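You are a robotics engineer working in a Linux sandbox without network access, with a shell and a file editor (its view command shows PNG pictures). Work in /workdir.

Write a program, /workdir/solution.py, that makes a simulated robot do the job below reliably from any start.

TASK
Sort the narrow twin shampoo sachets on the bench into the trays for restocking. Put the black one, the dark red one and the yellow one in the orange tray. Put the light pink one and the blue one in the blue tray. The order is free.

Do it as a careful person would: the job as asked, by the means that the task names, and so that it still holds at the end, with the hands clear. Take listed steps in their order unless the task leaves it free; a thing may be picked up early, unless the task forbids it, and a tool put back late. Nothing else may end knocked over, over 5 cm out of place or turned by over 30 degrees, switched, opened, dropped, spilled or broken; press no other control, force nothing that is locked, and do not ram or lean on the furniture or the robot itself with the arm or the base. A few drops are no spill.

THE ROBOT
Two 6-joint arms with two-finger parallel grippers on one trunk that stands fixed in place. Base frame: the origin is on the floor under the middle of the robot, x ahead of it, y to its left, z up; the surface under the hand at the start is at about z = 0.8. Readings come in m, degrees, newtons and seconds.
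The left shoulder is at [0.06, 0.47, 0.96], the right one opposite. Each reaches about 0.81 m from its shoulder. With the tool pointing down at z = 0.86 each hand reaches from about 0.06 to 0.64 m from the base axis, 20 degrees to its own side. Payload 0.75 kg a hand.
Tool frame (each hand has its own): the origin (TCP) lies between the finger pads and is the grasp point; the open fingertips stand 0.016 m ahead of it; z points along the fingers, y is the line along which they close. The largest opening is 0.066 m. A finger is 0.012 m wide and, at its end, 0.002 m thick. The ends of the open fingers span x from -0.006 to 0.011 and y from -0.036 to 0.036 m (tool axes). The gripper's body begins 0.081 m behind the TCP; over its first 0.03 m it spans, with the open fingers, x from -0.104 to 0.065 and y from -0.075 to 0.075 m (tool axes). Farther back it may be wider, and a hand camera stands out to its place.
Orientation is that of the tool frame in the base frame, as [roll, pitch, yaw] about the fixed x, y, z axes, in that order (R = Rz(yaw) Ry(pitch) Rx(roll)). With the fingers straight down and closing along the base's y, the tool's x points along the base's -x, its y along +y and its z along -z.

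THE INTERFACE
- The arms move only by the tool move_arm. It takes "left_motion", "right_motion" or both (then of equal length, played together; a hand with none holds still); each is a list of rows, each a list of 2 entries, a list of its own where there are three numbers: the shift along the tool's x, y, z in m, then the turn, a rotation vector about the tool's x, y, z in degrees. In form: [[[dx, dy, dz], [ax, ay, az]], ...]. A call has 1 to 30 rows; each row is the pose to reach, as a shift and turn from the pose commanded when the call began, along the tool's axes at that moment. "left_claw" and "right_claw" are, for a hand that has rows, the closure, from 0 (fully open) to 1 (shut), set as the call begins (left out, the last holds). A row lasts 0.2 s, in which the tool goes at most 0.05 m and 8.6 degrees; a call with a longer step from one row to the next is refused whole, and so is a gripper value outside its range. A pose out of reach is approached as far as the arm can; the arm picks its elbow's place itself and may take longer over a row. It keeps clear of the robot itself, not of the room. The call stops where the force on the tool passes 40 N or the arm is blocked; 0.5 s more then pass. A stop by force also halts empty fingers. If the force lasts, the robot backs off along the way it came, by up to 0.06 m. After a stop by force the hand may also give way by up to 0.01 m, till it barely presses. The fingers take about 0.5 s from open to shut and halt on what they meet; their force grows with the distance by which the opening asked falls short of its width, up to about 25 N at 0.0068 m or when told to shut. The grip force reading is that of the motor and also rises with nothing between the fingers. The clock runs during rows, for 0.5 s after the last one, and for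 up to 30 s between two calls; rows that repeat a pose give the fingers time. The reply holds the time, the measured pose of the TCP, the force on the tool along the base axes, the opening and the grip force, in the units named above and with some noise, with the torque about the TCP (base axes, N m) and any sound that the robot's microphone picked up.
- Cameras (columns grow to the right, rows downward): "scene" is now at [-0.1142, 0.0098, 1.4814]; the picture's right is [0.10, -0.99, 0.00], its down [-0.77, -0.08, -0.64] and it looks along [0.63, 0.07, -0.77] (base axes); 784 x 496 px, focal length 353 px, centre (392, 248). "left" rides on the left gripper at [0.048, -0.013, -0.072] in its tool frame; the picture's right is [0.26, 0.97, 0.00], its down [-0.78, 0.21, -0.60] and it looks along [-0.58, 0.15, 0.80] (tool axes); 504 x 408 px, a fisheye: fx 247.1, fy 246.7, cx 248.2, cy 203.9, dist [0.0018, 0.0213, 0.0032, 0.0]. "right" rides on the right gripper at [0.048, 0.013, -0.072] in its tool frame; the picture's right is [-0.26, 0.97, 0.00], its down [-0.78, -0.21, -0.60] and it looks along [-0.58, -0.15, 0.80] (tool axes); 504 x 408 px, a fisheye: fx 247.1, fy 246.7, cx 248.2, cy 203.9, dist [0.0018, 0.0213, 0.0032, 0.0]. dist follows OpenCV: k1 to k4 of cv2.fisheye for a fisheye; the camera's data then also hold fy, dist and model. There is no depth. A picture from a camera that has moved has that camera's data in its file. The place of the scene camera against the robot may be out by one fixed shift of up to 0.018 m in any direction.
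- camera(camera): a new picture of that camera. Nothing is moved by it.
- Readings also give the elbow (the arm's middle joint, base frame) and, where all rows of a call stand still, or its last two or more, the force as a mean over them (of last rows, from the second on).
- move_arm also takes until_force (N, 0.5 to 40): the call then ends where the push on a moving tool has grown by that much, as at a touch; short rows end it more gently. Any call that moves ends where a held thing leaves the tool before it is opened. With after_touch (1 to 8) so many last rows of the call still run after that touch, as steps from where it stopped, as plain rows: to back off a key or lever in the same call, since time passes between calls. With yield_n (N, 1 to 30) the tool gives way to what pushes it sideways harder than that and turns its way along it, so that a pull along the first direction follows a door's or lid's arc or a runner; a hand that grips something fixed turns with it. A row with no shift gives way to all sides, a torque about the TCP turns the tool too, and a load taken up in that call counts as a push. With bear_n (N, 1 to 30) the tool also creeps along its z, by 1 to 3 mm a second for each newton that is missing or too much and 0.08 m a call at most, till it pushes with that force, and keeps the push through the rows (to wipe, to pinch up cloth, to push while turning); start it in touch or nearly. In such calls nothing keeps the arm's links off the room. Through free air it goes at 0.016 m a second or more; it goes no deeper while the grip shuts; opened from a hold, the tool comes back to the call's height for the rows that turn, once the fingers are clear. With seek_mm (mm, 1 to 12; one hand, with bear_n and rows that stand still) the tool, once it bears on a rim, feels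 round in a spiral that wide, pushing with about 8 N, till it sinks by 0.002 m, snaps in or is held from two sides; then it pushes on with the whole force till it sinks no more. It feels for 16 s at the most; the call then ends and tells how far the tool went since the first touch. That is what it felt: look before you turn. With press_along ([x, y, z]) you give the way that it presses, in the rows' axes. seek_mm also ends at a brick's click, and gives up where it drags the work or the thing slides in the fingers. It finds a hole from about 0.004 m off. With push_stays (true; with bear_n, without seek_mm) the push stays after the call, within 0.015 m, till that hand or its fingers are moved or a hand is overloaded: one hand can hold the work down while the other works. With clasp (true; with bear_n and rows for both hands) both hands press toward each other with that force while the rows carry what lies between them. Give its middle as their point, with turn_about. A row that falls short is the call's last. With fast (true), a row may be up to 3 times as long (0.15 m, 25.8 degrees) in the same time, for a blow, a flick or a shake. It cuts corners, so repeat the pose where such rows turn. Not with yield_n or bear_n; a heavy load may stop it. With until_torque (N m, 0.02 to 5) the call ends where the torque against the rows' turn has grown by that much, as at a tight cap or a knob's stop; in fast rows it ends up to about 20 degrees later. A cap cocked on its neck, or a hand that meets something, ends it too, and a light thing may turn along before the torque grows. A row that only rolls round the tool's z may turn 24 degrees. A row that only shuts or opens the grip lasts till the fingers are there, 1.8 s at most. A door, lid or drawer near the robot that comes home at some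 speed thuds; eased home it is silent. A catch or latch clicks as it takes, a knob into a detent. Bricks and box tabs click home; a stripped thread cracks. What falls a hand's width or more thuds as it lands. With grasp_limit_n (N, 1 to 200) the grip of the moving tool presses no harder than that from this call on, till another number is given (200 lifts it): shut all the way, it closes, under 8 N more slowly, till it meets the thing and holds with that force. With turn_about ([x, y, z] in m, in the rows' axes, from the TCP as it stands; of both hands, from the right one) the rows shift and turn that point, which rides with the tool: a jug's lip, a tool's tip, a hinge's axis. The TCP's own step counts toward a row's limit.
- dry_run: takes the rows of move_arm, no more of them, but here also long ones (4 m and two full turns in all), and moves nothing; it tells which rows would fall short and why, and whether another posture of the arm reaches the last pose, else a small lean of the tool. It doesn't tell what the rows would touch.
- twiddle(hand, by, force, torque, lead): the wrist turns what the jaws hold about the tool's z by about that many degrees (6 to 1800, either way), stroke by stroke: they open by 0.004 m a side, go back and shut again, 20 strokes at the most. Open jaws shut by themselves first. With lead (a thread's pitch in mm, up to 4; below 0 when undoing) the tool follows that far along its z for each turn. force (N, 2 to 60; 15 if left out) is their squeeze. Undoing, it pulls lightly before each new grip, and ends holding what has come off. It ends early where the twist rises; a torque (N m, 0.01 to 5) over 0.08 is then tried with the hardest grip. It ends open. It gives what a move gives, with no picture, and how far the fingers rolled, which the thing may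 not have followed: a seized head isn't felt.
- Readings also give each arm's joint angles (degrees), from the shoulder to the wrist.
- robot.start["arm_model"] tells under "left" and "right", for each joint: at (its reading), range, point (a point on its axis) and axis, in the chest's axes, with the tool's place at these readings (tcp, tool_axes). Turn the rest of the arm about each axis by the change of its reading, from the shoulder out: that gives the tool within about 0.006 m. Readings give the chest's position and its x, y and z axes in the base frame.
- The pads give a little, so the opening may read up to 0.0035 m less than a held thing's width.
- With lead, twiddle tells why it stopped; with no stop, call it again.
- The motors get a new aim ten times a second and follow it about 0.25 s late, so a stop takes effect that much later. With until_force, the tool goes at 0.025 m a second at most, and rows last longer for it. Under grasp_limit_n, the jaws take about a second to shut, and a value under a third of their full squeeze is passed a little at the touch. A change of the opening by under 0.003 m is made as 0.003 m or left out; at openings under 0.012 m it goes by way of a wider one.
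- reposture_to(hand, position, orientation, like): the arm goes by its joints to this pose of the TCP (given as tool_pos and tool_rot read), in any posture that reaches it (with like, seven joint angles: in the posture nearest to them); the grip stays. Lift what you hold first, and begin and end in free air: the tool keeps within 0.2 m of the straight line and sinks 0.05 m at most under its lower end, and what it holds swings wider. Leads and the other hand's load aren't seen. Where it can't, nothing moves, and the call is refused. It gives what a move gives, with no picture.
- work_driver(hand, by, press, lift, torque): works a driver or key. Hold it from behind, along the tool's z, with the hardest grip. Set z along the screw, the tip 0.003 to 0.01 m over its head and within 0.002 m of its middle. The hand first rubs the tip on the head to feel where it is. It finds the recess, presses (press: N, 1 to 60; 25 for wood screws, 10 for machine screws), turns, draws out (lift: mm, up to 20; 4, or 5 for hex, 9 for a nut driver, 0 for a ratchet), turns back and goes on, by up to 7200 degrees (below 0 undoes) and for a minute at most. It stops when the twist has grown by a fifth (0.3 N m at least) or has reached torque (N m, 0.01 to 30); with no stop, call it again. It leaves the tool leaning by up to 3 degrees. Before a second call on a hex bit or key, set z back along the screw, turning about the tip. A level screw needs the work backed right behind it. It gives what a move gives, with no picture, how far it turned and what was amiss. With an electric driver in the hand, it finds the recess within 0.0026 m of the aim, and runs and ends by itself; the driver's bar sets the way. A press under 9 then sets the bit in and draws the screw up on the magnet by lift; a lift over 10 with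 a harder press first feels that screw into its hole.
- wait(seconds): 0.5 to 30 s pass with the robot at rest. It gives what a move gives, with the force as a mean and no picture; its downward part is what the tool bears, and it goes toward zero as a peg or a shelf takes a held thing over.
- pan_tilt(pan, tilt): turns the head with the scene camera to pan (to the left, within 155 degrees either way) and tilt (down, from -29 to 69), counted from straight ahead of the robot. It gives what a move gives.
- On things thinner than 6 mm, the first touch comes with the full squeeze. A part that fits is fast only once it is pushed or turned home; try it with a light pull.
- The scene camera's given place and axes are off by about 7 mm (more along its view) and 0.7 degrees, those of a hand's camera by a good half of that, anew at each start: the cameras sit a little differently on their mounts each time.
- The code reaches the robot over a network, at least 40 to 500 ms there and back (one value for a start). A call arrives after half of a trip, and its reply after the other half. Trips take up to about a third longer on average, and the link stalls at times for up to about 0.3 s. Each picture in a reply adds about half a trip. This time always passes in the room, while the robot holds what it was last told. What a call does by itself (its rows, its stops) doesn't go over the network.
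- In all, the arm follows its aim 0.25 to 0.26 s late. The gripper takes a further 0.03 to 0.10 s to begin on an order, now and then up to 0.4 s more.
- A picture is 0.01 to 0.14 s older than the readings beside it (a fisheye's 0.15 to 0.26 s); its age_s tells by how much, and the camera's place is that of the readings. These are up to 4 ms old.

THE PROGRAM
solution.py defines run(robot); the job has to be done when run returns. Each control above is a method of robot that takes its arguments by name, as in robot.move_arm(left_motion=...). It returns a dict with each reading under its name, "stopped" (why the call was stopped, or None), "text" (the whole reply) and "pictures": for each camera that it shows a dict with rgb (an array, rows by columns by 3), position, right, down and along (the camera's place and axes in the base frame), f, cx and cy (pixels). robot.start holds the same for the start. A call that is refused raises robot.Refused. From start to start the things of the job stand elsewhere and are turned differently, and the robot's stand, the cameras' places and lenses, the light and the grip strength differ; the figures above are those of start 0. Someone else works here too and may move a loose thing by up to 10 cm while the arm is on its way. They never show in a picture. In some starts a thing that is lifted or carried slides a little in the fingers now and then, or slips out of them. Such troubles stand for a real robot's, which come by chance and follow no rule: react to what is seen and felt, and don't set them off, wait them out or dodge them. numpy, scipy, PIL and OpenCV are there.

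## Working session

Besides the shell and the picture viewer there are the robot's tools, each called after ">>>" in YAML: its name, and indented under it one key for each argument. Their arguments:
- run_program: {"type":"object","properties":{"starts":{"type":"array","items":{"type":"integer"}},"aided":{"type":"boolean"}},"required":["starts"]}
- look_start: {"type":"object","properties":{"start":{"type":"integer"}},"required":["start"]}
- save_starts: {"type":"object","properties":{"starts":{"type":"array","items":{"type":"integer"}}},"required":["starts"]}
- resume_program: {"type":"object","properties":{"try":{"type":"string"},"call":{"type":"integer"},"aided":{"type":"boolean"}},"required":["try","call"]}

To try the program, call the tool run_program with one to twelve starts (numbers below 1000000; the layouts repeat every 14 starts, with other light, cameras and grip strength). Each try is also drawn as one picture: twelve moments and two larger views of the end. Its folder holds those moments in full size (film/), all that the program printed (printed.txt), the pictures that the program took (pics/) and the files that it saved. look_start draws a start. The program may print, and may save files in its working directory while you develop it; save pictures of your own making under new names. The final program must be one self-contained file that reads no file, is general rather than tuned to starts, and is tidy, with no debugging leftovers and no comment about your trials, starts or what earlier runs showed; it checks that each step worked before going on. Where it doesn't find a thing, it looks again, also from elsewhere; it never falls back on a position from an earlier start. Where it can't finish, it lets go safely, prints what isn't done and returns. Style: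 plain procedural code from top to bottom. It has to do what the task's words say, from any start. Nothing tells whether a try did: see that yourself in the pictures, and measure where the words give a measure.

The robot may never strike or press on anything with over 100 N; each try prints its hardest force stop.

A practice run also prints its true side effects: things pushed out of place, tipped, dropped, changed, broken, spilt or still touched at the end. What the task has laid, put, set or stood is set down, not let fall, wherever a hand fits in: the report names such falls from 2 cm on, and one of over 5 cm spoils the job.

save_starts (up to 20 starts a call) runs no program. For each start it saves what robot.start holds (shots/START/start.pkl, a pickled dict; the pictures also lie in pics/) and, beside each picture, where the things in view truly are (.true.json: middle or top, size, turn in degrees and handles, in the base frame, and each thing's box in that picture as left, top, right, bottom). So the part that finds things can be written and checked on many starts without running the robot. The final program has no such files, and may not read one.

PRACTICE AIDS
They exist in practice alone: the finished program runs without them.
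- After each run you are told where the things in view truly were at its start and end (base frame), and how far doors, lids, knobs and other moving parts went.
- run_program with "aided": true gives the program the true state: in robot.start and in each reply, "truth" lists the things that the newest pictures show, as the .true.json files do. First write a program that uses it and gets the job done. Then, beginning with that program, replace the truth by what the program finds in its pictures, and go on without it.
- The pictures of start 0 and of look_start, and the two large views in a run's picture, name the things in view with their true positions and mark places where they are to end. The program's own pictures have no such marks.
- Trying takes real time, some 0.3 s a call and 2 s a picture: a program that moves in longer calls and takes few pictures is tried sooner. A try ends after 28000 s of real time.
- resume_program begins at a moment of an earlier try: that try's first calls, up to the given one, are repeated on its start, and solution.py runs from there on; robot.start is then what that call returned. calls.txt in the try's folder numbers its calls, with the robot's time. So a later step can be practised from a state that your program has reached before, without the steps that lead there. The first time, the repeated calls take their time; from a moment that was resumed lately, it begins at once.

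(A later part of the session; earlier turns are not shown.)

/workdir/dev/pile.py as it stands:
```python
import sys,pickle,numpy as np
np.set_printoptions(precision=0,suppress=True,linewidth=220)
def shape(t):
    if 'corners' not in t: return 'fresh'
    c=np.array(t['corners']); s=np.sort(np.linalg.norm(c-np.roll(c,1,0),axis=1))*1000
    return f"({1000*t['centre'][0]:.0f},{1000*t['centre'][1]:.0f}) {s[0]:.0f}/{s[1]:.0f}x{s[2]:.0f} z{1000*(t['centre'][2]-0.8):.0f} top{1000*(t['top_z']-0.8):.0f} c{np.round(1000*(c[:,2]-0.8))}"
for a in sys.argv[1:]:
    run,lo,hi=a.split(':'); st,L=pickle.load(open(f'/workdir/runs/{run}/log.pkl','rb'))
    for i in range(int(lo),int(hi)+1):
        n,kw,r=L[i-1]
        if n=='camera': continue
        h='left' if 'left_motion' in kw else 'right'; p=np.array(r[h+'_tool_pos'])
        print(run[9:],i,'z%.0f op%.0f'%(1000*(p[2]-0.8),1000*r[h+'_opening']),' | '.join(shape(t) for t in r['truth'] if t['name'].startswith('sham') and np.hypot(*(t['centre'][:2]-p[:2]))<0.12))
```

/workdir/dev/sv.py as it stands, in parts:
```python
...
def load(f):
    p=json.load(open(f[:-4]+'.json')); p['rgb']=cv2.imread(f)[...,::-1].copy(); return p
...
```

View /workdir/my/b.png

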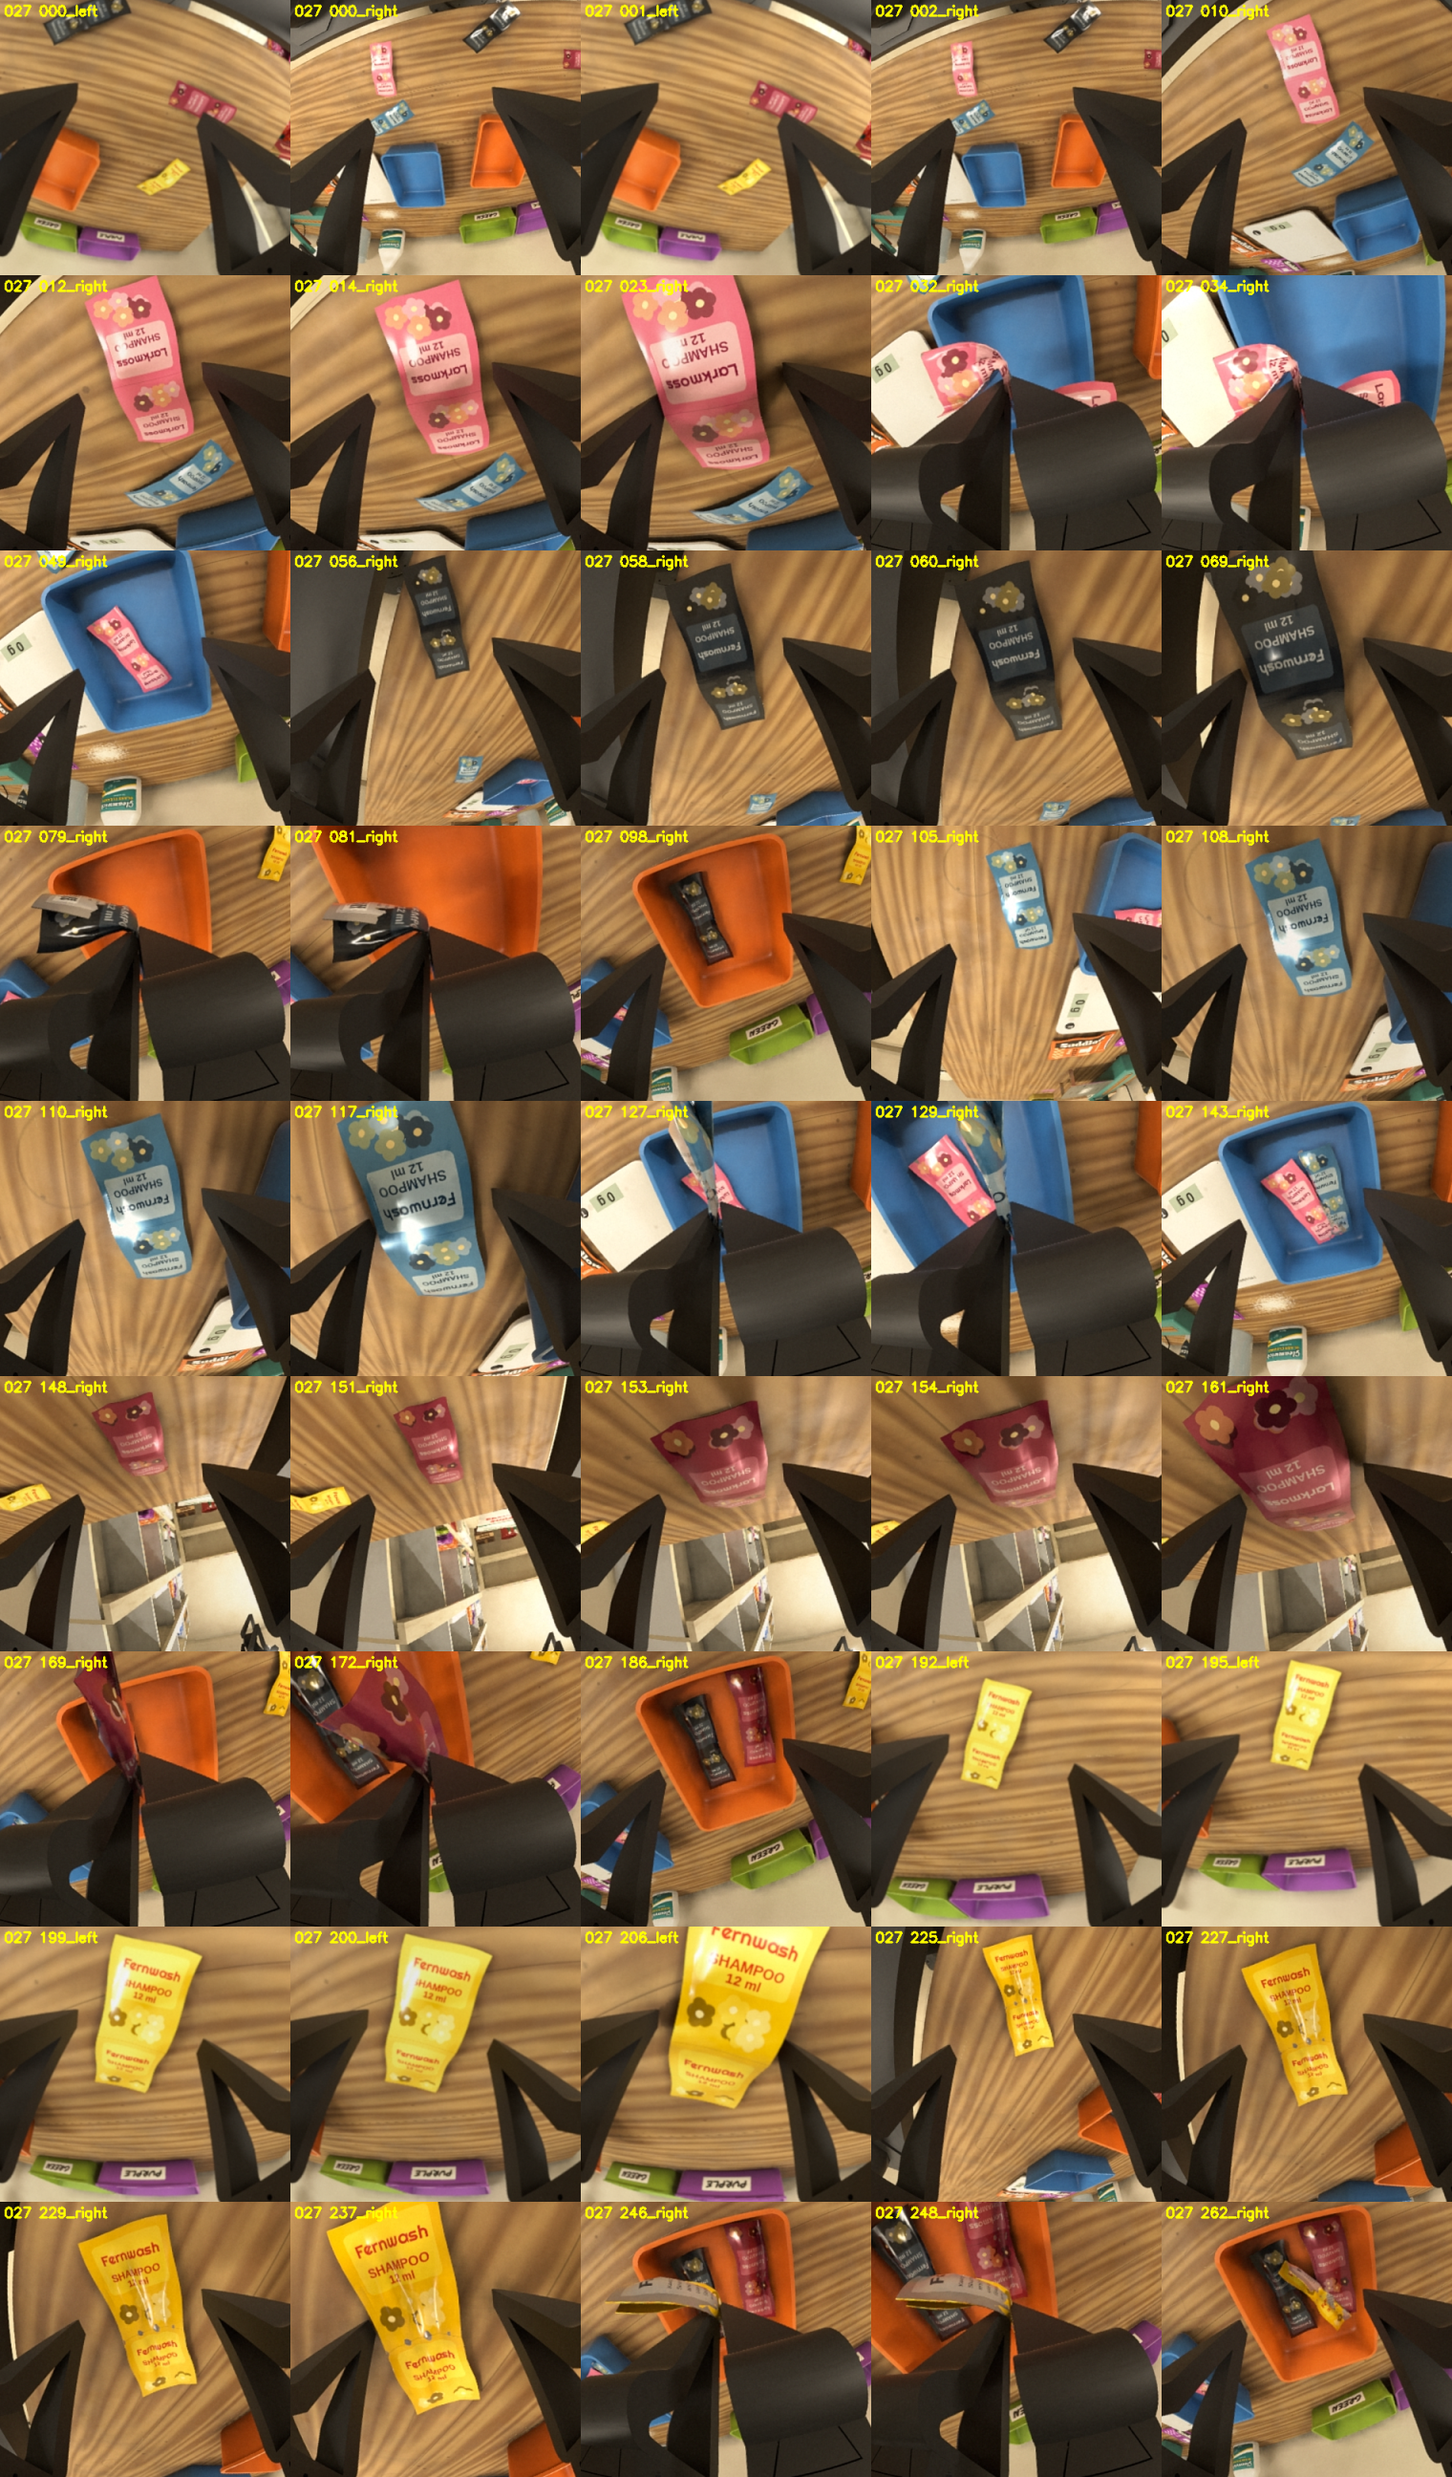

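View /workdir/runs/027_start65/film.png

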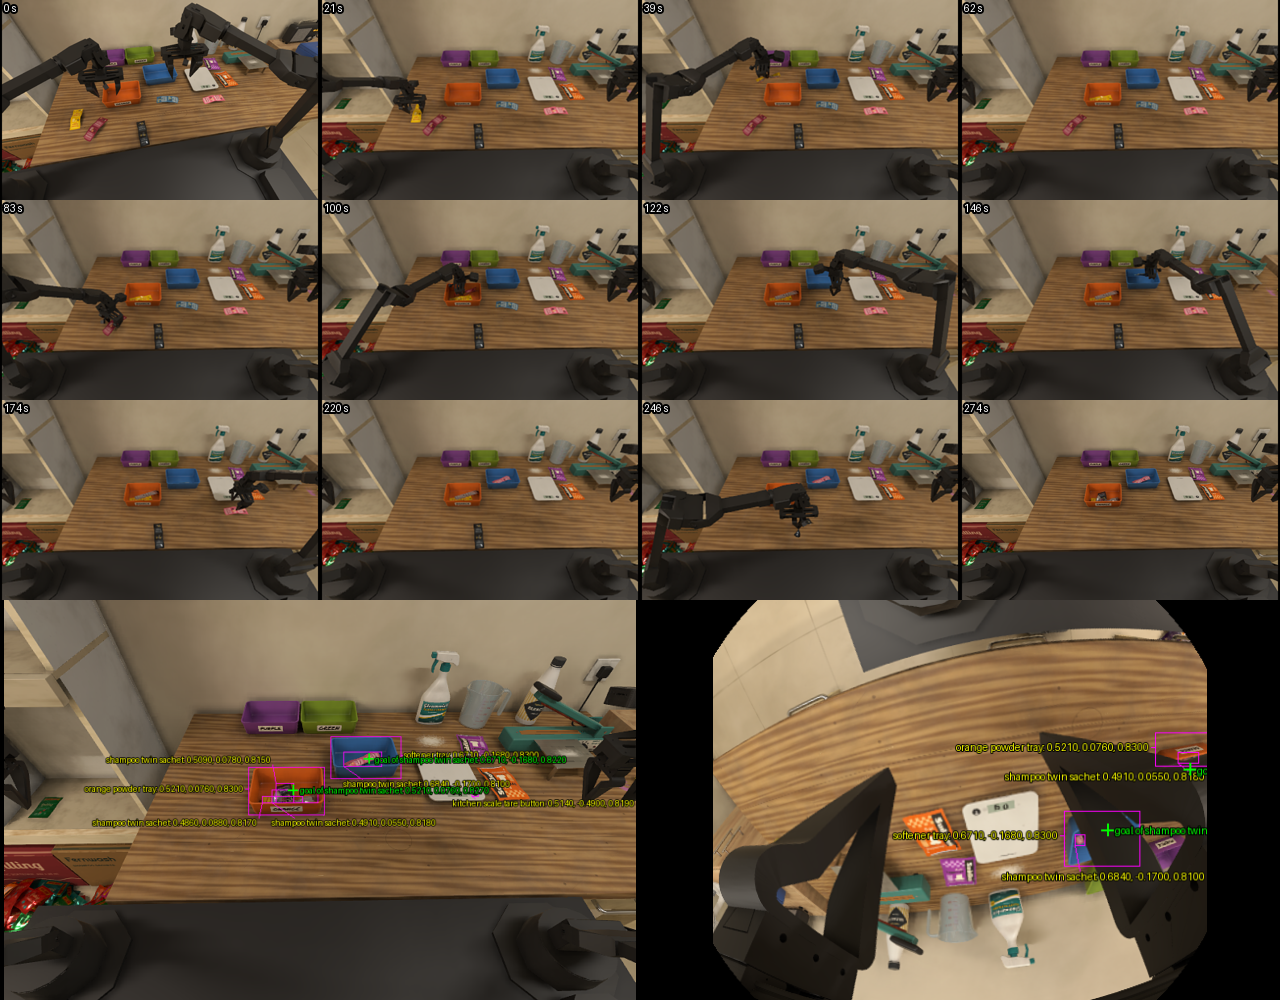

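```bash
cd /workdir; python - <<'EOF'
import glob,cv2,numpy as np
rows=[]
def tile(f,run):
    im=cv2.imread(f); im=cv2.resize(im[20:380,60:440],(250,237),interpolation=cv2.INTER_AREA); cv2.putText(im,run+' '+f.split('/')[-1][:-4],(5,18),0,.5,(0,255,255),2); return im
for run in ('55','56'):
    fs=[f for f in sorted(glob.glob(f'runs/027_start{run}/pics/*.png')) if 'scene' not in f][4:10]
    rows.append(np.hstack([tile(f,run) for f in fs]))
last=[]
for run in ('55','59','65','56','60','64'):
    fs=sorted(glob.glob(f'runs/027_start{run}/pics/*.png')); k=''.join(f.split('_')[-1][0] for f in fs)
    i=k.rfind('llllllls')+6
    last.append(tile(fs[i],run))
rows.append(np.hstack(last))
sc=[]
for run,(x,y) in (('55',(345,205)),('59',(365,205)),('65',(355,235))):
    f=sorted(glob.glob(f'runs/027_start{run}/pics/*scene.png'))[-1]; im=cv2.imread(f)
    t=cv2.resize(im[y-48:y+47,x-100:x+100],(500,237),interpolation=cv2.INTER_CUBIC); cv2.putText(t,run,(5,18),0,.6,(0,255,255),2); sc.append(t)
rows.append(np.hstack(sc))
cv2.imwrite('my/a.png',np.vstack(rows))
EOF
```

```text
(no output)
```

View /workdir/my/a.png

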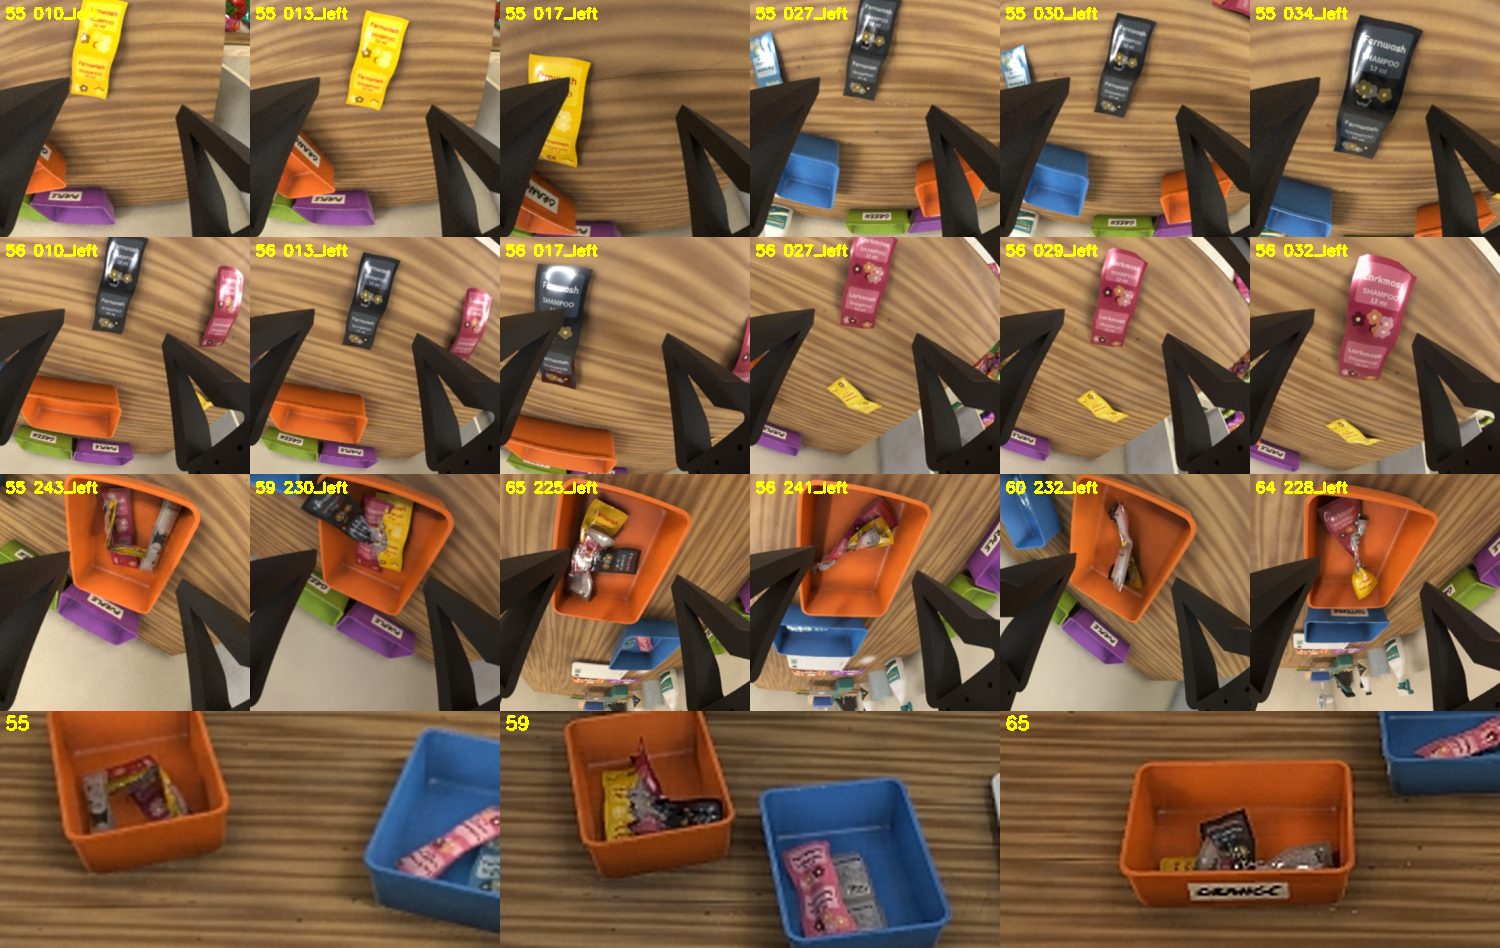

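```bash
cd /workdir/dev; python pile.py 026_start52:180:200 | cut -c1-260; ls ../runs/*/log.pkl | tr '\n' ' '; python - <<'EOF'
import pickle
st,L=pickle.load(open('/workdir/runs/026_start52/log.pkl','rb'))
for t in L[195][2]['truth']:
    if t['name'].startswith('sham'): print(t); break
EOF
cat crawl.py | head -40
```

```text
52 180 z149 op2 (432,162) 18/34x139 z139 top152 c[148. 149. 150. 135.]
52 181 z184 op2 (649,152) 34/47x143 z12 top22 c[13.  9.  7. 20.] | (571,144) 19/35x131 z172 top194 c[160. 164. 184. 170.] | (635,208) 48/49x131 z9 top18 c[10. 10. 10.  9.]
52 182 z171 op2 (649,152) 34/47x143 z12 top22 c[13.  9.  7. 20.] | (570,144) 18/37x126 z157 top181 c[140. 147. 172. 159.] | (635,208) 48/49x131 z9 top18 c[10. 10. 10.  9.]
52 184 z112 op2 (649,152) 34/47x143 z12 top22 c[13.  9.  7. 20.] | (640,173) 1/27x119 z97 top128 c[105. 105.  70.  75.] | (635,208) 48/49x131 z9 top18 c[10. 10. 10.  9.]
52 185 z116 op2 (649,152) 34/47x143 z12 top22 c[13.  9.  7. 20.] | (642,173) 1/26x119 z100 top132 c[109. 109.  73.  78.] | (635,208) 48/49x131 z9 top18 c[10. 10. 10.  9.]
52 187 z120 op2 (649,152) 34/47x143 z12 top22 c[13.  9.  7. 20.] | (647,173) 7/27x115 z104 top138 c[121. 114.  77.  80.] | (635,208) 48/49x131 z9 top18 c[10. 10. 10.  9.]
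52 188 z79 op2 (649,152) 34/47x143 z12 top22 c[13.  9.  7. 20.] | (640,176) 6/26x122 z65 top100 c[82. 76. 42. 44.] | (635,208) 48/49x131 z9 top18 c[10. 10. 10.  9.]
52 189 z49 op2 (650,152) 33/47x142 z11 top22 c[ 6.  8.  8. 20.] | (642,173) 6/31x119 z35 top67 c[49. 43. 16. 20.] | (635,208) 48/49x131 z9 top16 c[ 9. 10.  8. 10.]
52 190 z47 op34 (651,150) 21/49x141 z12 top22 c[15. 20.  9. 19.] | (639,170) 21/23x136 z18 top34 c[16. 18. 24. 15.] | (644,206) 48/50x126 z13 top28 c[14. 15.  9.  7.]
52 191 z47 op34 (650,149) 19/49x136 z19 top38 c[16. 16. 11. 35.] | (640,168) 21/24x140 z19 top35 c[18. 16. 32. 17.] | (655,198) 36/42x129 z14 top25 c[18. 23. 21.  6.]
52 192 z50 op34 (647,151) 13/50x139 z15 top26 c[20.  9.  9. 22.] | (641,168) 11/26x139 z19 top38 c[16.  6. 29. 21.] | (650,200) 37/43x119 z16 top35 c[21. 12. 32. 13.]
52 193 z63 op34 (635,157) 7/50x127 z14 top26 c[16. 12.  6. 13.] | (625,174) 13/25x135 z18 top37 c[ 8. 18. 33. 22.] | (635,204) 29/47x107 z15 top37 c[16.  9. 13. 15.]
52 194 z68 op34 (633,163) 8/52x129 z15 top33 c[13. 12. 10. 30.] | (625,179) 8/45x129 z22 top58 c[15. 15. 39. 55.] | (627,210) 14/29x115 z18 top41 c[23. 13. 19. 20.]
52 195 z71 op52 (636,168) 13/51x132 z17 top42 c[10. 17.  8. 39.] | (635,183) 9/47x132 z22 top56 c[ 5.  9. 53. 43.] | (635,215) 16/48x109 z17 top48 c[19. 30. 10. 22.]
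52 196 z120 op52 (628,171) 10/51x135 z12 top22 c[ 6.  7. 11.  9.] | (626,187) 13/46x137 z17 top50 c[ 5. 13. 23. 47.] | (630,218) 29/48x105 z14 top34 c[32. 14. 18.  8.]
52 197 z121 op66 (609,178) 4/51x120 z13 top27 c[10.  9. 12. 21.] | (607,193) 4/16x142 z17 top58 c[ 5. 17. 18. 17.] | (617,221) 22/49x119 z14 top36 c[34. 13. 17. 13.]
52 198 z160 op66 (602,176) 8/52x128 z12 top23 c[14. 11. 16. 12.] | (601,195) 4/13x138 z19 top58 c[ 9. 17. 24. 25.] | (615,219) 9/46x126 z13 top28 c[25. 15. 16. 18.]
52 200 z334 op66 
../runs/002_start0/log.pkl ../runs/003_start0/log.pkl ../runs/004_start3/log.pkl ../runs/005_start0/log.pkl ../runs/006_start0/log.pkl ../runs/006_start1/log.pkl ../runs/006_start10/log.pkl ../runs/006_start11/log.pkl ../runs/006_start2/log.pkl ../runs/006_start3/log.pkl ../runs/006_start4/log.pkl ../runs/006_start5/log.pkl ../runs/006_start6/log.pkl ../runs/006_start7/log.pkl ../runs/006_start8/log.pkl ../runs/006_start9/log.pkl ../runs/007_start0/log.pkl ../runs/008_start0/log.pkl ../runs/009_start1/log.pkl ../runs/009_start2/log.pkl ../runs/009_start6/log.pkl ../runs/009_start7/log.pkl ../runs/010_start12/log.pkl ../runs/010_start13/log.pkl ../runs/010_start17/log.pkl ../runs/010_start18/log.pkl ../runs/010_start19/log.pkl ../runs/010_start22/log.pkl ../runs/010_start23/log.pkl ../runs/010_start24/log.pkl ../runs/011_start19/log.pkl ../runs/011_start24/log.pkl ../runs/012_start13/log.pkl ../runs/012_start16/log.pkl ../runs/012_start18/log.pkl ../runs/012_start20/log.pkl ../runs/012_start21/log.pkl ../runs/012_start22/log.pkl ../runs/012_start23/log.pkl ../runs/012_start25/log.pkl ../runs/016_start13/log.pkl ../runs/016_start16/log.pkl ../runs/016_start18/log.pkl ../runs/016_start20/log.pkl ../runs/016_start21/log.pkl ../runs/016_start22/log.pkl ../runs/017_start28/log.pkl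 ../runs/017_start29/log.pkl ../runs/017_start30/log.pkl ../runs/017_start31/log.pkl ../runs/017_start32/log.pkl ../runs/017_start33/log.pkl ../runs/017_start34/log.pkl ../runs/018_start19/log.pkl ../runs/018_start24/log.pkl ../runs/019_start19/log.pkl ../runs/019_start24/log.pkl ../runs/020_start30/log.pkl ../runs/020_start31/log.pkl ../runs/020_start32/log.pkl ../runs/020_start34/log.pkl ../runs/020_start35/log.pkl ../runs/020_start36/log.pkl ../runs/020_start39/log.pkl ../runs/020_start41/log.pkl ../runs/023_start30/log.pkl ../runs/023_start32/log.pkl ../runs/023_start34/log.pkl ../runs/023_start35/log.pkl ../runs/023_start36/log.pkl ../runs/023_start41/log.pkl ../runs/025_start52/log.pkl ../runs/026_start52/log.pkl {'name': 'shampoo twin sachet', 'centre': [0.556, -0.117, 0.817], 'corners': [[0.589, -0.106, 0.81], [0.588, -0.102, 0.825], [0.515, -0.108, 0.825], [0.547, -0.146, 0.832]], 'top_z': 0.832}
"""motion of the sachets in each tray over time (mm moved between looks 10 s apart)"""
import sys,pickle,glob,numpy as np
for f in sorted(glob.glob(f'/workdir/runs/{sys.argv[1]}*/log.pkl')):
    st,L=pickle.load(open(f,'rb')); run=f.split('/')[-2]
    for key in ('oran','soft'):
        out=[]; last=None; t=0; tl=-99
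        for n,kw,r in L:
            t=r.get('time_s',t)
            tr=[x for x in r.get('truth',[]) if x['name'].startswith(key) and 'tray' in x['name']]
            if not tr or t-tl<12: continue
            T=[x for x in r['truth'] if x['name'].startswith('sham') and 'corners' in x and np.hypot(*np.subtract(x['centre'],tr[0]['centre'])[:2])<0.1 and x['centre'][2]<0.83]
            if not T: continue
            C=np.array([x['centre'] for x in T])
            if last is not None and len(last)==len(C): out.append(f"{len(C)}:{1000*np.abs(C-last).max():.0f}")
            last,tl=C,t
        print(run[4:],key,' '.join(o for o in out if o[0]!='1'))
```

```bash
cd /workdir/dev; cp ../solution.py final_v10.py; cp main.py main_v10.py; cat > t61.py <<'EOF'
import sys,pickle,glob,numpy as np
from scipy.spatial.transform import Rotation as R
rows=[]
for f in sorted(glob.glob('/workdir/runs/0[12]*/log.pkl')):
    run=f.split('/')[-2]
    st,L=pickle.load(open(f,'rb'))
    M=[(i+1,kw,r) for i,(n,kw,r) in enumerate(L) if 'truth' in r and 'left_opening' in r]
    for j in range(1,len(M)):
        for h in ('left','right'):
            a,b=M[j-1][2],M[j][2]
            if a[h+'_opening']<0.012 and b[h+'_opening']>0.02:
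                p=np.array(a[h+'_tool_pos'])
                tr=[x for x in a['truth'] if 'tray' in x['name'] and np.hypot(*(x['centre'][:2]-p[:2]))<0.08]
                if not tr: continue
                T=tr[0]
                def inside(r): return [x for x in r['truth'] if x['name'].startswith('sham') and 'corners' in x and np.hypot(*np.subtract(x['centre'],T['centre'])[:2])<0.1 and x['centre'][2]<0.87]
                S=inside(a)
                if len(S)<2: continue
                held=max(S,key=lambda x:x['centre'][2]); oth=[x for x in S if x is not held]
                # motion later: after hand is up, between consecutive replies
                later=[m for m in M[j+6:j+14] if len(inside(m[2]))==len(S)]
                mv=[np.abs(np.array([x['corners'] for x in inside(u[2])])-np.array([x['corners'] for x in inside(v[2])])).max() for u,v in zip(later,later[1:])]
                yaw=np.radians(T.get('turn',T.get('yaw',T.get('turned',0))) if True else 0)
                rows.append((run,M[j][0],h,T,p,held,oth,mv))
pickle.dump(rows,open('rel.pkl','wb'))
print(rows[0][3])
EOF
python t61.py
```

```text
{'name': 'orange powder tray', 'centre': [0.609, 0.101, 0.83], 'size': [0.205, 0.145, 0.06], 'yaw': -82.0, 'tilt': 0, 'foot_top_z': [0.8, 0.86]}
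```

```bash
cd /workdir/dev; cat > t62.py <<'EOF'
import pickle,numpy as np
rows=pickle.load(open('rel.pkl','rb'))
def loc(T,P):
    a=np.radians(T['yaw']); P=np.atleast_2d(P); d=P[:,:2]-T['centre'][:2]
    return 1000*np.column_stack([d@[np.cos(a),np.sin(a)],d@[-np.sin(a),np.cos(a)],P[:,2]-.8])
for n in (1,2):
  out=[]
  for run,i,h,T,p,held,oth,mv in rows:
    if len(oth)!=n or len(mv)<2: continue
    c=loc(T,held['corners']); hc=loc(T,held['centre'])[0]; sg=np.sign(hc[1]) or 1
    s=np.sort(np.linalg.norm(c-np.roll(c,1,0),axis=1))
    o=' '.join(f"v{sg*loc(T,x['centre'])[0,1]:+3.0f}/top{1000*(x['top_z']-.8):2.0f}" for x in sorted(oth,key=lambda x:sg*loc(T,x['centre'])[0,1]))
    out.append((1000*np.median(mv),f"{run:12s} {i:3d} mv{1000*np.median(mv):3.0f} tcp{1000*(p[2]-.8):3.0f} held v{sg*hc[1]:+3.0f} z{hc[2]:3.0f} low{c[:,2].min():3.0f} hi{c[:,2].max():3.0f} {s[0]:2.0f}/{s[1]:2.0f}x{s[2]:3.0f} | {o}"))
  print(n,'already there:',len(out),'moving',sum(m>4 for m,_ in out))
  for m,l in sorted(out):
    if n==2 or m>2: print(l)
EOF
python t62.py
```

```text
1 already there: 77 moving 0
2 already there: 31 moving 11
010_start12  171 mv  0 tcp 57 held v +5 z 44 low 13 hi 64 33/50x125 | v-11/top25 v +6/top13
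010_start17  201 mv  0 tcp 56 held v +4 z 37 low  7 hi 63 21/43x139 | v +3/top21 v+25/top22
012_start13  181 mv  0 tcp 54 held v +6 z 46 low 30 hi 54 24/47x130 | v +3/top22 v+14/top19
012_start25   99 mv  0 tcp 50 held v +2 z 36 low 21 hi 65 35/37x138 | v-12/top13 v -3/top25
016_start13  187 mv  0 tcp 41 held v+25 z 32 low  8 hi 40 36/36x122 | v-27/top17 v+25/top31
016_start16  284 mv  0 tcp 45 held v+26 z 37 low 18 hi 49 26/27x136 | v-39/top25 v+34/top16
016_start18  196 mv  0 tcp 49 held v+30 z 43 low 38 hi 55 13/49x134 | v-34/top24 v+17/top57
016_start20  105 mv  0 tcp 46 held v+34 z 41 low 23 hi 66 23/24x141 | v-14/top18 v+39/top17
016_start21  188 mv  0 tcp 79 held v+33 z 68 low 23 hi114 15/20x132 | v-24/top15 v+28/top13
016_start22  230 mv  0 tcp 47 held v+23 z 34 low 13 hi 56 37/50x120 | v-40/top16 v+29/top15
020_start30  184 mv  0 tcp 51 held v+31 z 35 low  9 hi 70 19/38x137 | v-24/top21 v+20/top19
020_start31  190 mv  0 tcp 47 held v+30 z 36 low 11 hi 46 19/44x139 | v-21/top19 v+34/top16
020_start34  110 mv  0 tcp 49 held v+24 z 30 low  6 hi 41 22/63x 66 | v-29/top20 v+40/top16
020_start36  185 mv  0 tcp 46 held v+28 z 39 low 17 hi 83 28/38x110 | v-33/top16 v+25/top16
020_start39  117 mv  0 tcp 44 held v+31 z 42 low 15 hi 72 25/37x141 | v-26/top18 v+26/top21
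023_start30  197 mv  0 tcp 46 held v+33 z 31 low 19 hi 50  2/33x138 | v -9/top20 v+29/top24
023_start35  211 mv  0 tcp 42 held v +6 z 29 low 24 hi 48 35/44x 59 | v-28/top16 v+25/top16
023_start36  185 mv  0 tcp 50 held v+24 z 37 low 30 hi 60 21/45x126 | v -3/top14 v+21/top23
023_start41  109 mv  0 tcp 45 held v+30 z 41 low 19 hi 73 41/48x128 | v-12/top18 v+27/top15
025_start52  185 mv  0 tcp 48 held v+21 z 34 low 11 hi 59 22/26x136 | v-25/top17 v+19/top15
020_start32  191 mv 18 tcp 45 held v +9 z 27 low 22 hi 31 46/53x 54 | v-22/top24 v+24/top19
023_start32  200 mv 23 tcp 44 held v+25 z 34 low  8 hi 68 40/41x134 | v-18/top14 v+25/top24
012_start21  248 mv 26 tcp 47 held v+11 z 36 low 28 hi 52 19/26x132 | v -3/top16 v +1/top24
012_start23  107 mv 27 tcp 49 held v+19 z 36 low 14 hi 47 26/44x135 | v -3/top22 v -1/top17
026_start52  190 mv 35 tcp 49 held v+12 z 35 low 16 hi 49  6/31x119 | v-10/top16 v+28/top22
012_start20  101 mv 40 tcp 55 held v +1 z 49 low 35 hi 59 15/23x136 | v+19/top15 v+20/top24
012_start22  168 mv 43 tcp 51 held v+12 z 42 low 18 hi 68 19/49x127 | v -1/top16 v+15/top20
020_start41  125 mv 78 tcp 48 held v+21 z 41 low 29 hi 57 42/48x105 | v+12/top19 v+24/top22
020_start35  211 mv118 tcp 43 held v+31 z 36 low 10 hi 72 25/39x110 | v-15/top20 v+28/top18
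012_start16  180 mv127 tcp 52 held v +6 z 35 low 23 hi 58 16/22x141 | v-16/top17 v+13/top18
023_start34  114 mv129 tcp 47 held v+34 z 30 low 26 hi 49 21/24x141 | v-10/top27 v+37/top30
```

```bash
cd /workdir/dev; diff main_sweep.py main_v7.py | head -120; cat > t63.py <<'EOF'
import sys,pickle,glob,numpy as np
from scipy.spatial.transform import Rotation as R
def loc(T,P):
    a=np.radians(T['yaw']); P=np.atleast_2d(P); d=P[:,:2]-T['centre'][:2]
    return 1000*np.column_stack([d@[np.cos(a),np.sin(a)],d@[-np.sin(a),np.cos(a)],P[:,2]-.8])
out=[]
for f in sorted(sum((glob.glob(f'/workdir/runs/{p}*/log.pkl') for p in sys.argv[1:]),[])):
    run=f.split('/')[-2]
    st,L=pickle.load(open(f,'rb'))
    M=[(i+1,kw,r) for i,(n,kw,r) in enumerate(L) if 'truth' in r and 'left_opening' in r]
    for j in range(1,len(M)):
        for h in ('left','right'):
            a,b=M[j-1][2],M[j][2]
            if a[h+'_opening']<0.012 and b[h+'_opening']>0.02:
                p=np.array(a[h+'_tool_pos']); A=R.from_euler('xyz',a[h+'_tool_rot'],degrees=True).as_matrix()
                tr=[x for x in a['truth'] if 'tray' in x['name'] and np.hypot(*(x['centre'][:2]-p[:2]))<0.08]
                if not tr: continue
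                T=tr[0]
                def inside(r): return [x for x in r['truth'] if x['name'].startswith('sham') and 'corners' in x and np.hypot(*np.subtract(x['centre'],T['centre'])[:2])<0.1 and x['centre'][2]<0.87]
                S=inside(a)
                if not S or len(S)>2: continue
                k=int(np.argmax([x['centre'][2] for x in S])); held=S[k]
                E=inside(M[j+7][2])
                if len(E)!=len(S): continue
                end=E[k]; y=np.radians(T['yaw']); side=np.array([-np.sin(y),np.cos(y)])
                sh=np.array([.06,.47 if h=='left' else -.47]); way=(T['centre'][:2]-sh); far=np.sign(side@way)
                ce=loc(T,end['corners']); ch=loc(T,held['corners']); s=np.sort(np.linalg.norm(ch-np.roll(ch,1,0),axis=1))
                tip=loc(T,p+0.016*A[:,2])[0]
                out.append((len(S),far*tip[1],f"{run:11s} {T['name'][:4]} n{len(S)} lean across {np.degrees(np.arcsin(far*side@A[:2,2])):+3.0f} tip v{far*tip[1]:+3.0f} z{tip[2]:3.0f} held v{far*loc(T,held['centre'])[0,1]:+3.0f} z{1000*(held['centre'][2]-.8):3.0f} {s[0]:2.0f}/{s[1]:2.0f}x{s[2]:3.0f} opened v{far*loc(T,inside(b)[k]['centre'])[0,1] if len(inside(b))==len(S) else np.nan:+3.0f} end v{far*loc(T,end['centre'])[0,1]:+3.0f} span {(far*ce[:,1]).min():+3.0f}..{(far*ce[:,1]).max():+3.0f}"))
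for o in sorted(out): print(o[2])
EOF
python t63.py 020 023 025 026
```

```text
40,42c40,43
< RELEASE_OPENING = 0.052
< PINCH_OPENING = 0.004  # holds a sachet doubled up without creasing it
< TOUCH_FORCE = 4
---
> RELEASE_OPENING = 0.034  # lets a doubled sachet go
> CLEAR_OPENING = 0.052  # is wider than a flat one
> FOLD_OPENING = 0.006  # doubles a flat one up
> TOUCH_FORCE, GRIP_FORCE, NO_LIMIT = 4, 5, 200
261,262c262,263
<         stand(state, hand, 1, **{hand + "_claw": 1 - width / FULL_OPENING})
<         if not state["reading"]["stopped"] and opening(state, hand) > width - 0.004:
---
>         stand(state, hand, 1, grasp_limit_n=NO_LIMIT, **{hand + "_claw": 1 - width / FULL_OPENING})
>         if not state["reading"]["stopped"] and opening(state, hand) > width - 0.005:
267c268
<     """Closes the fingers, easing their tips off the surface as far as they stick on it. Tells whether they closed."""
---
>     """Doubles the sachet up, easing the fingertips off the bench as far as they stick on it, and grips it gently."""
272c273
<         set_opening(state, hand, PINCH_OPENING)
---
>         set_opening(state, hand, FOLD_OPENING)
274c275
<         if opening(state, hand) < PINCH_OPENING + 0.005:
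---
>         if opening(state, hand) < FOLD_OPENING + 0.005:
276c277,284
<     return opening(state, hand) < 0.02
---
>     for _ in range(3):
>         stand(state, hand, 2, grasp_limit_n=GRIP_FORCE, **{hand + "_claw": 1})
>         if not state["reading"]["stopped"]:
>             break
> 
> 
> def holds(state, hand):
>     return 0.0005 < opening(state, hand) < 0.02
317a326
>     picture["laden"] = camera in HANDS and holds(state, camera)
391,406d399
< def holds(state, hand):
<     """Whether the closed fingers feel a sachet or, failing that, the camera sees something stick out of them."""
<     if opening(state, hand) > 0.02:
<         return False
<     if state["reading"][hand + "_finger_force"] > 0.35:
<         return True
<     picture = take_picture(state, hand)
<     position, axes = read_pose(state, hand)
<     beside_tips = np.array(list(product(np.linspace(0.015, 0.03, 8), np.linspace(-0.006, 0.006, 7), [0.012])))
<     columns, rows = np.int32(project(picture, position + beside_tips @ axes.T)).T
<     masks = colour_masks(picture["tones"], 5)
<     ground = (masks["wood"] | masks["orange tray"] | masks["blue tray"])[rows, columns].mean()
<     print("    holds?", state["reading"][hand + "_finger_force"], round(ground, 2))
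<     return ground < 0.75
< 
< 
415c408,409
<     view.update(seen=seen, light=tones[..., 2], points=points, step=step, eye=picture["position"])
---
>     view.update(seen=seen, light=tones[..., 2], points=points, step=step, eye=picture["position"],
>                 laden=picture["laden"])
528c522
<     own, wood = view[name][::2, ::2], view["wood"][::2, ::2]
---
>     own, wood = view[name][::2, ::2], view["wood"][::2, ::2] & (not view["laden"])  # a held sachet mirrors the wood
609c603
<     moved = [colour for colour in GOALS if colour in state["handled"] and colour not in done]
---
>     moved = [colour for colour in GOALS if colour in state["handled"] and not done.get(colour)]
613c607
<             + [(colour, [colour], bare) for colour in done]
---
>             + [(colour, [colour], bare) for colour in done if done[colour]]
640c634
<     state["done"] = [colour for colour in state["done"] if colour not in found]
---
>     state["done"] = {colour: seen for colour, seen in state["done"].items() if colour not in found}
660,663c654,657
< def area_on_floor(picture, spot, half, looks):
<     """How much with one of these looks lies on a rectangle of a tray's floor, counted in sachets."""
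<     view = top_view(picture, spot, 0.14, 0.002, FLOOR_Z + 0.01)
<     inside = box_distance(view["points"], spot, half) < 0.005
---
> def area_in_tray(picture, tray, looks):
>     """How much with one of these looks lies in the tray, counted in sachets."""
>     view = top_view(picture, tray, 0.14, 0.002, FLOOR_Z + 0.01)
>     inside = box_distance(view["points"], tray, TRAY_FLOOR) < 0.005
712,717d705
< def across_tray(tray, toward):
<     """The unit vector across the tray that points more or less that way. It is zero where no way is given."""
<     across = turn(tray[2])[:, 1]
<     return across * np.sign(across @ toward)
< 
< 
721,722c709,710
<     The held sachet's middle lies by the overhang along the tool's x. Where one side of the tray
<     has been cleared, it goes there.
---
>     The first sachet goes along the nearer wall and later ones along the other, since a pile of three slithers.
>     The held one's middle lies by the overhang along the tool's x.
725,729c713,717
<     side = across_tray(tray, state["cleared"].get(name, np.zeros(2)))
<     pile = sum(GOALS[colour] == name for colour in state["done"]) - side.any()
<     floor = FLOOR_Z + 0.010 + 0.007 * max(0, pile)
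<     shifts = (0, -0.008, 0.008, -0.016, 0.016)
<     extra_leans = (0, 8, 16) if side.any() else (0,)
---
>     lengthwise, side = turn(tray[2]).T
>     count = sum(GOALS[colour] == name for colour in state["done"])
>     toward_first = shoulder(state, state["first hand"][name] if count else hand)[:2] - tray[:2]
>     side = side * np.copysign(1, side @ toward_first) * (-1 if count else 1)
>     floor = FLOOR_Z + 0.010 + 0.005 * count
731c719,720
<     for along, across, askew, flip, extra in product(shifts, shifts, (0, -10, 10), (0, 180), extra_leans):
---
>     for across, along, askew, flip, extra_lean in product(np.arange(LANE, -0.021, -0.004), (0, -0.008, 0.008, -0.016, 0.016),
>                                                           (0, -10, 10), (0, 180), (0, 6, 12)):
733,736c722,728
<         shift = turn(tray[2]) @ [along, across]
020_start39 oran n1 lean across  -3 tip v-30 z 16 held v-29 z 23 30/46x117 opened v-30 end v-26 span -55.. +2
020_start35 soft n1 lean across  -7 tip v-26 z 18 held v-23 z 30 28/37x118 opened v-27 end v-27 span -51.. -4
020_start39 soft n1 lean across +17 tip v-26 z 42 held v-20 z 37 38/43x113 opened v-20 end v-20 span -57..+15
023_start36 soft n1 lean across  +7 tip v-26 z 26 held v-29 z 23 34/35x126 opened v -2 end v -2 span -44..+42
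023_start35 soft n1 lean across  -7 tip v-25 z 17 held v-25 z 28 22/28x127 opened v-23 end v-23 span -52.. +5
026_start52 oran n1 lean across +11 tip v-25 z 28 held v-32 z 37 13/26x125 opened v-10 end v-15 span -48..+18
020_start36 soft n1 lean across  +7 tip v-25 z 26 held v-40 z 31 30/44x 61 opened v-23 end v -8 span -56..+40
025_start52 oran n1 lean across +11 tip v-25 z 32 held v-34 z 37 13/30x120 opened v-26 end v-29 span -54.. -3
023_start34 soft n1 lean across  +5 tip v-25 z 17 held v-25 z 25 40/43x118 opened v-22 end v-24 span -55.. +9
023_start36 oran n1 lean across +15 tip v-25 z 36 held v-17 z 39 41/46x121 opened v -2 end v -2 span -61..+54
025_start52 soft n1 lean across +13 tip v-24 z 39 held v-27 z 38 32/48x112 opened v-21 end v-21 span -45.. +5
020_start36 oran n1 lean across +15 tip v-22 z 39 held v-39 z 47 45/48x 95 opened v-32 end v-32 span -59.. -9
020_start31 soft n1 lean across  +5 tip v-22 z 26 held v -8 z 39 20/26x110 opened v-20 end v-20 span -63..+21
023_start41 oran n1 lean across  +9 tip v-22 z 32 held v-27 z 40 33/36x117 opened v -5 end v -5 span -46..+35
020_start31 oran n1 lean across +10 tip v-22 z 32 held v-23 z 33 16/23x130 opened v-22 end v-23 span -48.. +2
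023_start30 oran n1 lean across +13 tip v-22 z 30 held v-23 z 26 21/30x132 opened v-13 end v-15 span -41..+10
023_start41 soft n1 lean across +10 tip v-21 z 27 held v -9 z 35 20/24x107 opened v-18 end v-18 span -64..+28
020_start41 soft n1 lean across +10 tip v-20 z 28 held v-16 z 32 38/38x108 opened v -2 end v -2 span -65..+64
023_start34 oran n1 lean across  +3 tip v-20 z 29 held v-23 z 42 19/43x110 opened v-10 end v-10 span -66..+51
020_start41 oran n1 lean across +10 tip v-20 z 39 held v-24 z 46 22/26x122 opened v+14 end v+14 span -33..+60
020_start30 oran n1 lean across +11 tip v-20 z 27 held v-23 z 36 21/21x121 opened v-19 end v-19 span -59..+22
020_start30 soft n1 lean across +13 tip v-19 z 41 held v-31 z 48 15/42x121 opened v-14 end v-14 span -41..+13
020_start32 soft n1 lean across  +5 tip v-19 z 28 held v -2 z 35  7/43x 83 opened v-33 end v-40 span -65..-18
023_start30 soft n1 lean across +13 tip v-18 z 43 held v-29 z 46 33/36x116 opened v-26 end v-26 span -63..+12
020_start34 soft n1 lean across  +6 tip v-18 z 19 held v-15 z 26 14/38x125 opened v-14 end v-14 span -40..+10
020_start34 oran n1 lean across  +4 tip v-17 z 31 held v-31 z 43 21/29x 92 opened v-31 end v-31 span -68.. +6
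026_start52 soft n1 lean across +12 tip v-14 z 37 held v-28 z 36 34/48x 60 opened v-21 end v-21 span -60.. -1
023_start32 soft n1 lean across  +6 tip v-14 z 32 held v-20 z 35 14/35x118 opened v-11 end v-11 span -57..+32
020_start35 oran n1 lean across  +2 tip v-14 z 19 held v-25 z 23 30/43x129 opened v-20 end v-20 span -42.. +2
020_start32 oran n1 lean across +16 tip v-12 z 44 held v-25 z 55 28/49x112 opened v-22 end v-22 span -64..+28
023_start35 oran n1 lean across  +3 tip v -8 z 17 held v-22 z 24 35/43x118 opened v-29 end v-28 span -56.. -1
023_start32 oran n1 lean across +15 tip v -7 z 40 held v-21 z 47  3/29x116 opened v-12 end v-12 span -54..+31
020_start34 soft n2 lean across +14 tip v+21 z 34 held v+20 z 44 14/40x111 opened v+21 end v+19 span -22..+64
023_start36 oran n2 lean across +24 tip v+22 z 24 held v+20 z 23 22/24x136 opened v+23 end v+21 span  -5..+48
020_start39 soft n2 lean across +26 tip v+22 z 31 held v+25 z 34 27/32x131 opened v+19 end v +1 span -42..+44
023_start34 soft n2 lean across +13 tip v+23 z 25 held v+29 z 28  6/49x124 opened v+33 end v+33 span  +6..+58
023_start36 soft n2 lean across +10 tip v+23 z 24 held v+30 z 37 21/28x121 opened v+27 end v+27 span  +7..+51
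025_start52 soft n2 lean across +22 tip v+23 z 27 held v+20 z 31 34/46x110 opened v+18 end v+18 span -26..+63
023_start32 soft n2 lean across +10 tip v+23 z 25 held v+16 z 25 37/38x103 opened v+14 end v+15 span -42..+69
020_start36 soft n2 lean across +11 tip v+23 z 26 held v +9 z 30  6/60x 76 opened v +4 end v +4 span -38..+24
020_start36 oran n2 lean across +23 tip v+24 z 29 held v+19 z 32 21/23x127 opened v+27 end v+26 span -12..+63
026_start52 soft n2 lean across +16 tip v+26 z 26 held v +0 z 32 47/48x 83 opened v +7 end v +6 span -55..+61
023_start30 oran n2 lean across +21 tip v+26 z 25 held v+15 z 31 26/32x122 opened v+27 end v+26 span  -8..+62
025_start52 oran n2 lean across +24 tip v+26 z 26 held v+11 z 30  6/40x123 opened v+24 end v+19 span -26..+62
026_start52 oran n2 lean across +24 tip v+26 z 26 held v+29 z 40 40/48x114 opened v+31 end v+25 span  -4..+62
023_start41 soft n2 lean across +20 tip v+26 z 21 held v+16 z 24 34/42x115 opened v+34 end v+34 span  +9..+60
020_start41 soft n2 lean across +20 tip v+27 z 29 held v+20 z 26 33/37x105 opened v+25 end v+26 span -32..+66
020_start30 oran n2 lean across +23 tip v+27 z 30 held v+22 z 47 34/41x134 opened v+23 end v+19 span -14..+50
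020_start31 soft n2 lean across +10 tip v+27 z 29 held v+40 z 42  9/23x116 opened v+32 end v+32 span  +6..+57
020_start41 oran n2 lean across +17 tip v+28 z 29 held v+42 z 41 18/65x 78 opened v+37 end v+25 span +11..+40
023_start41 oran n2 lean across +17 tip v+28 z 29 held v+18 z 33 26/26x116 opened v+32 end v+31 span  -4..+64
020_start31 oran n2 lean across +17 tip v+29 z 32 held v+37 z 40 28/34x122 opened v+34 end v+34 span  +1..+64
020_start39 oran n2 lean across  +6 tip v+29 z 23 held v+25 z 28 31/43x125 opened v+27 end v+26 span -15..+65
020_start35 soft n2 lean across  +5 tip v+29 z 22 held v+28 z 37 23/35x124 opened v+20 end v+20 span  -5..+45
023_start30 soft n2 lean across +21 tip v+30 z 36 held v+27 z 43 32/38x115 opened v+26 end v+23 span -19..+64
023_start35 soft n2 lean across  +5 tip v+31 z 19 held v+23 z 21 34/37x103 opened v+21 end v+20 span -24..+62
023_start34 oran n2 lean across +10 tip v+31 z 29 held v+19 z 49  4/19x135 opened v+36 end v+37 span +13..+65
020_start30 soft n2 lean across +20 tip v+32 z 31 held v+25 z 41 36/43x115 opened v+21 end v+21 span -15..+60
020_start32 soft n2 lean across +10 tip v+33 z 26 held v+21 z 29 11/48x106 opened v+21 end v+21 span -22..+63
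020_start35 oran n2 lean across +12 tip v+35 z 24 held v+29 z 27 32/35x136 opened v+29 end v+30 span  -4..+62
020_start34 oran n2 lean across +10 tip v+35 z 30 held v+28 z 45 28/44x132 opened v+39 end v+39 span +16..+64
023_start35 oran n2 lean across +12 tip v+37 z 25 held v+31 z 28 34/35x136 opened v+29 end v+29 span  -2..+59
023_start32 oran n2 lean across +25 tip v+38 z 28 held v+15 z 23 41/47x101 opened v+28 end v+28 span -23..+65
020_start32 oran n2 lean across +25 tip v+39 z 31 held v+28 z 29  7/43x139 opened v+26 end v+24 span  -1..+49
```

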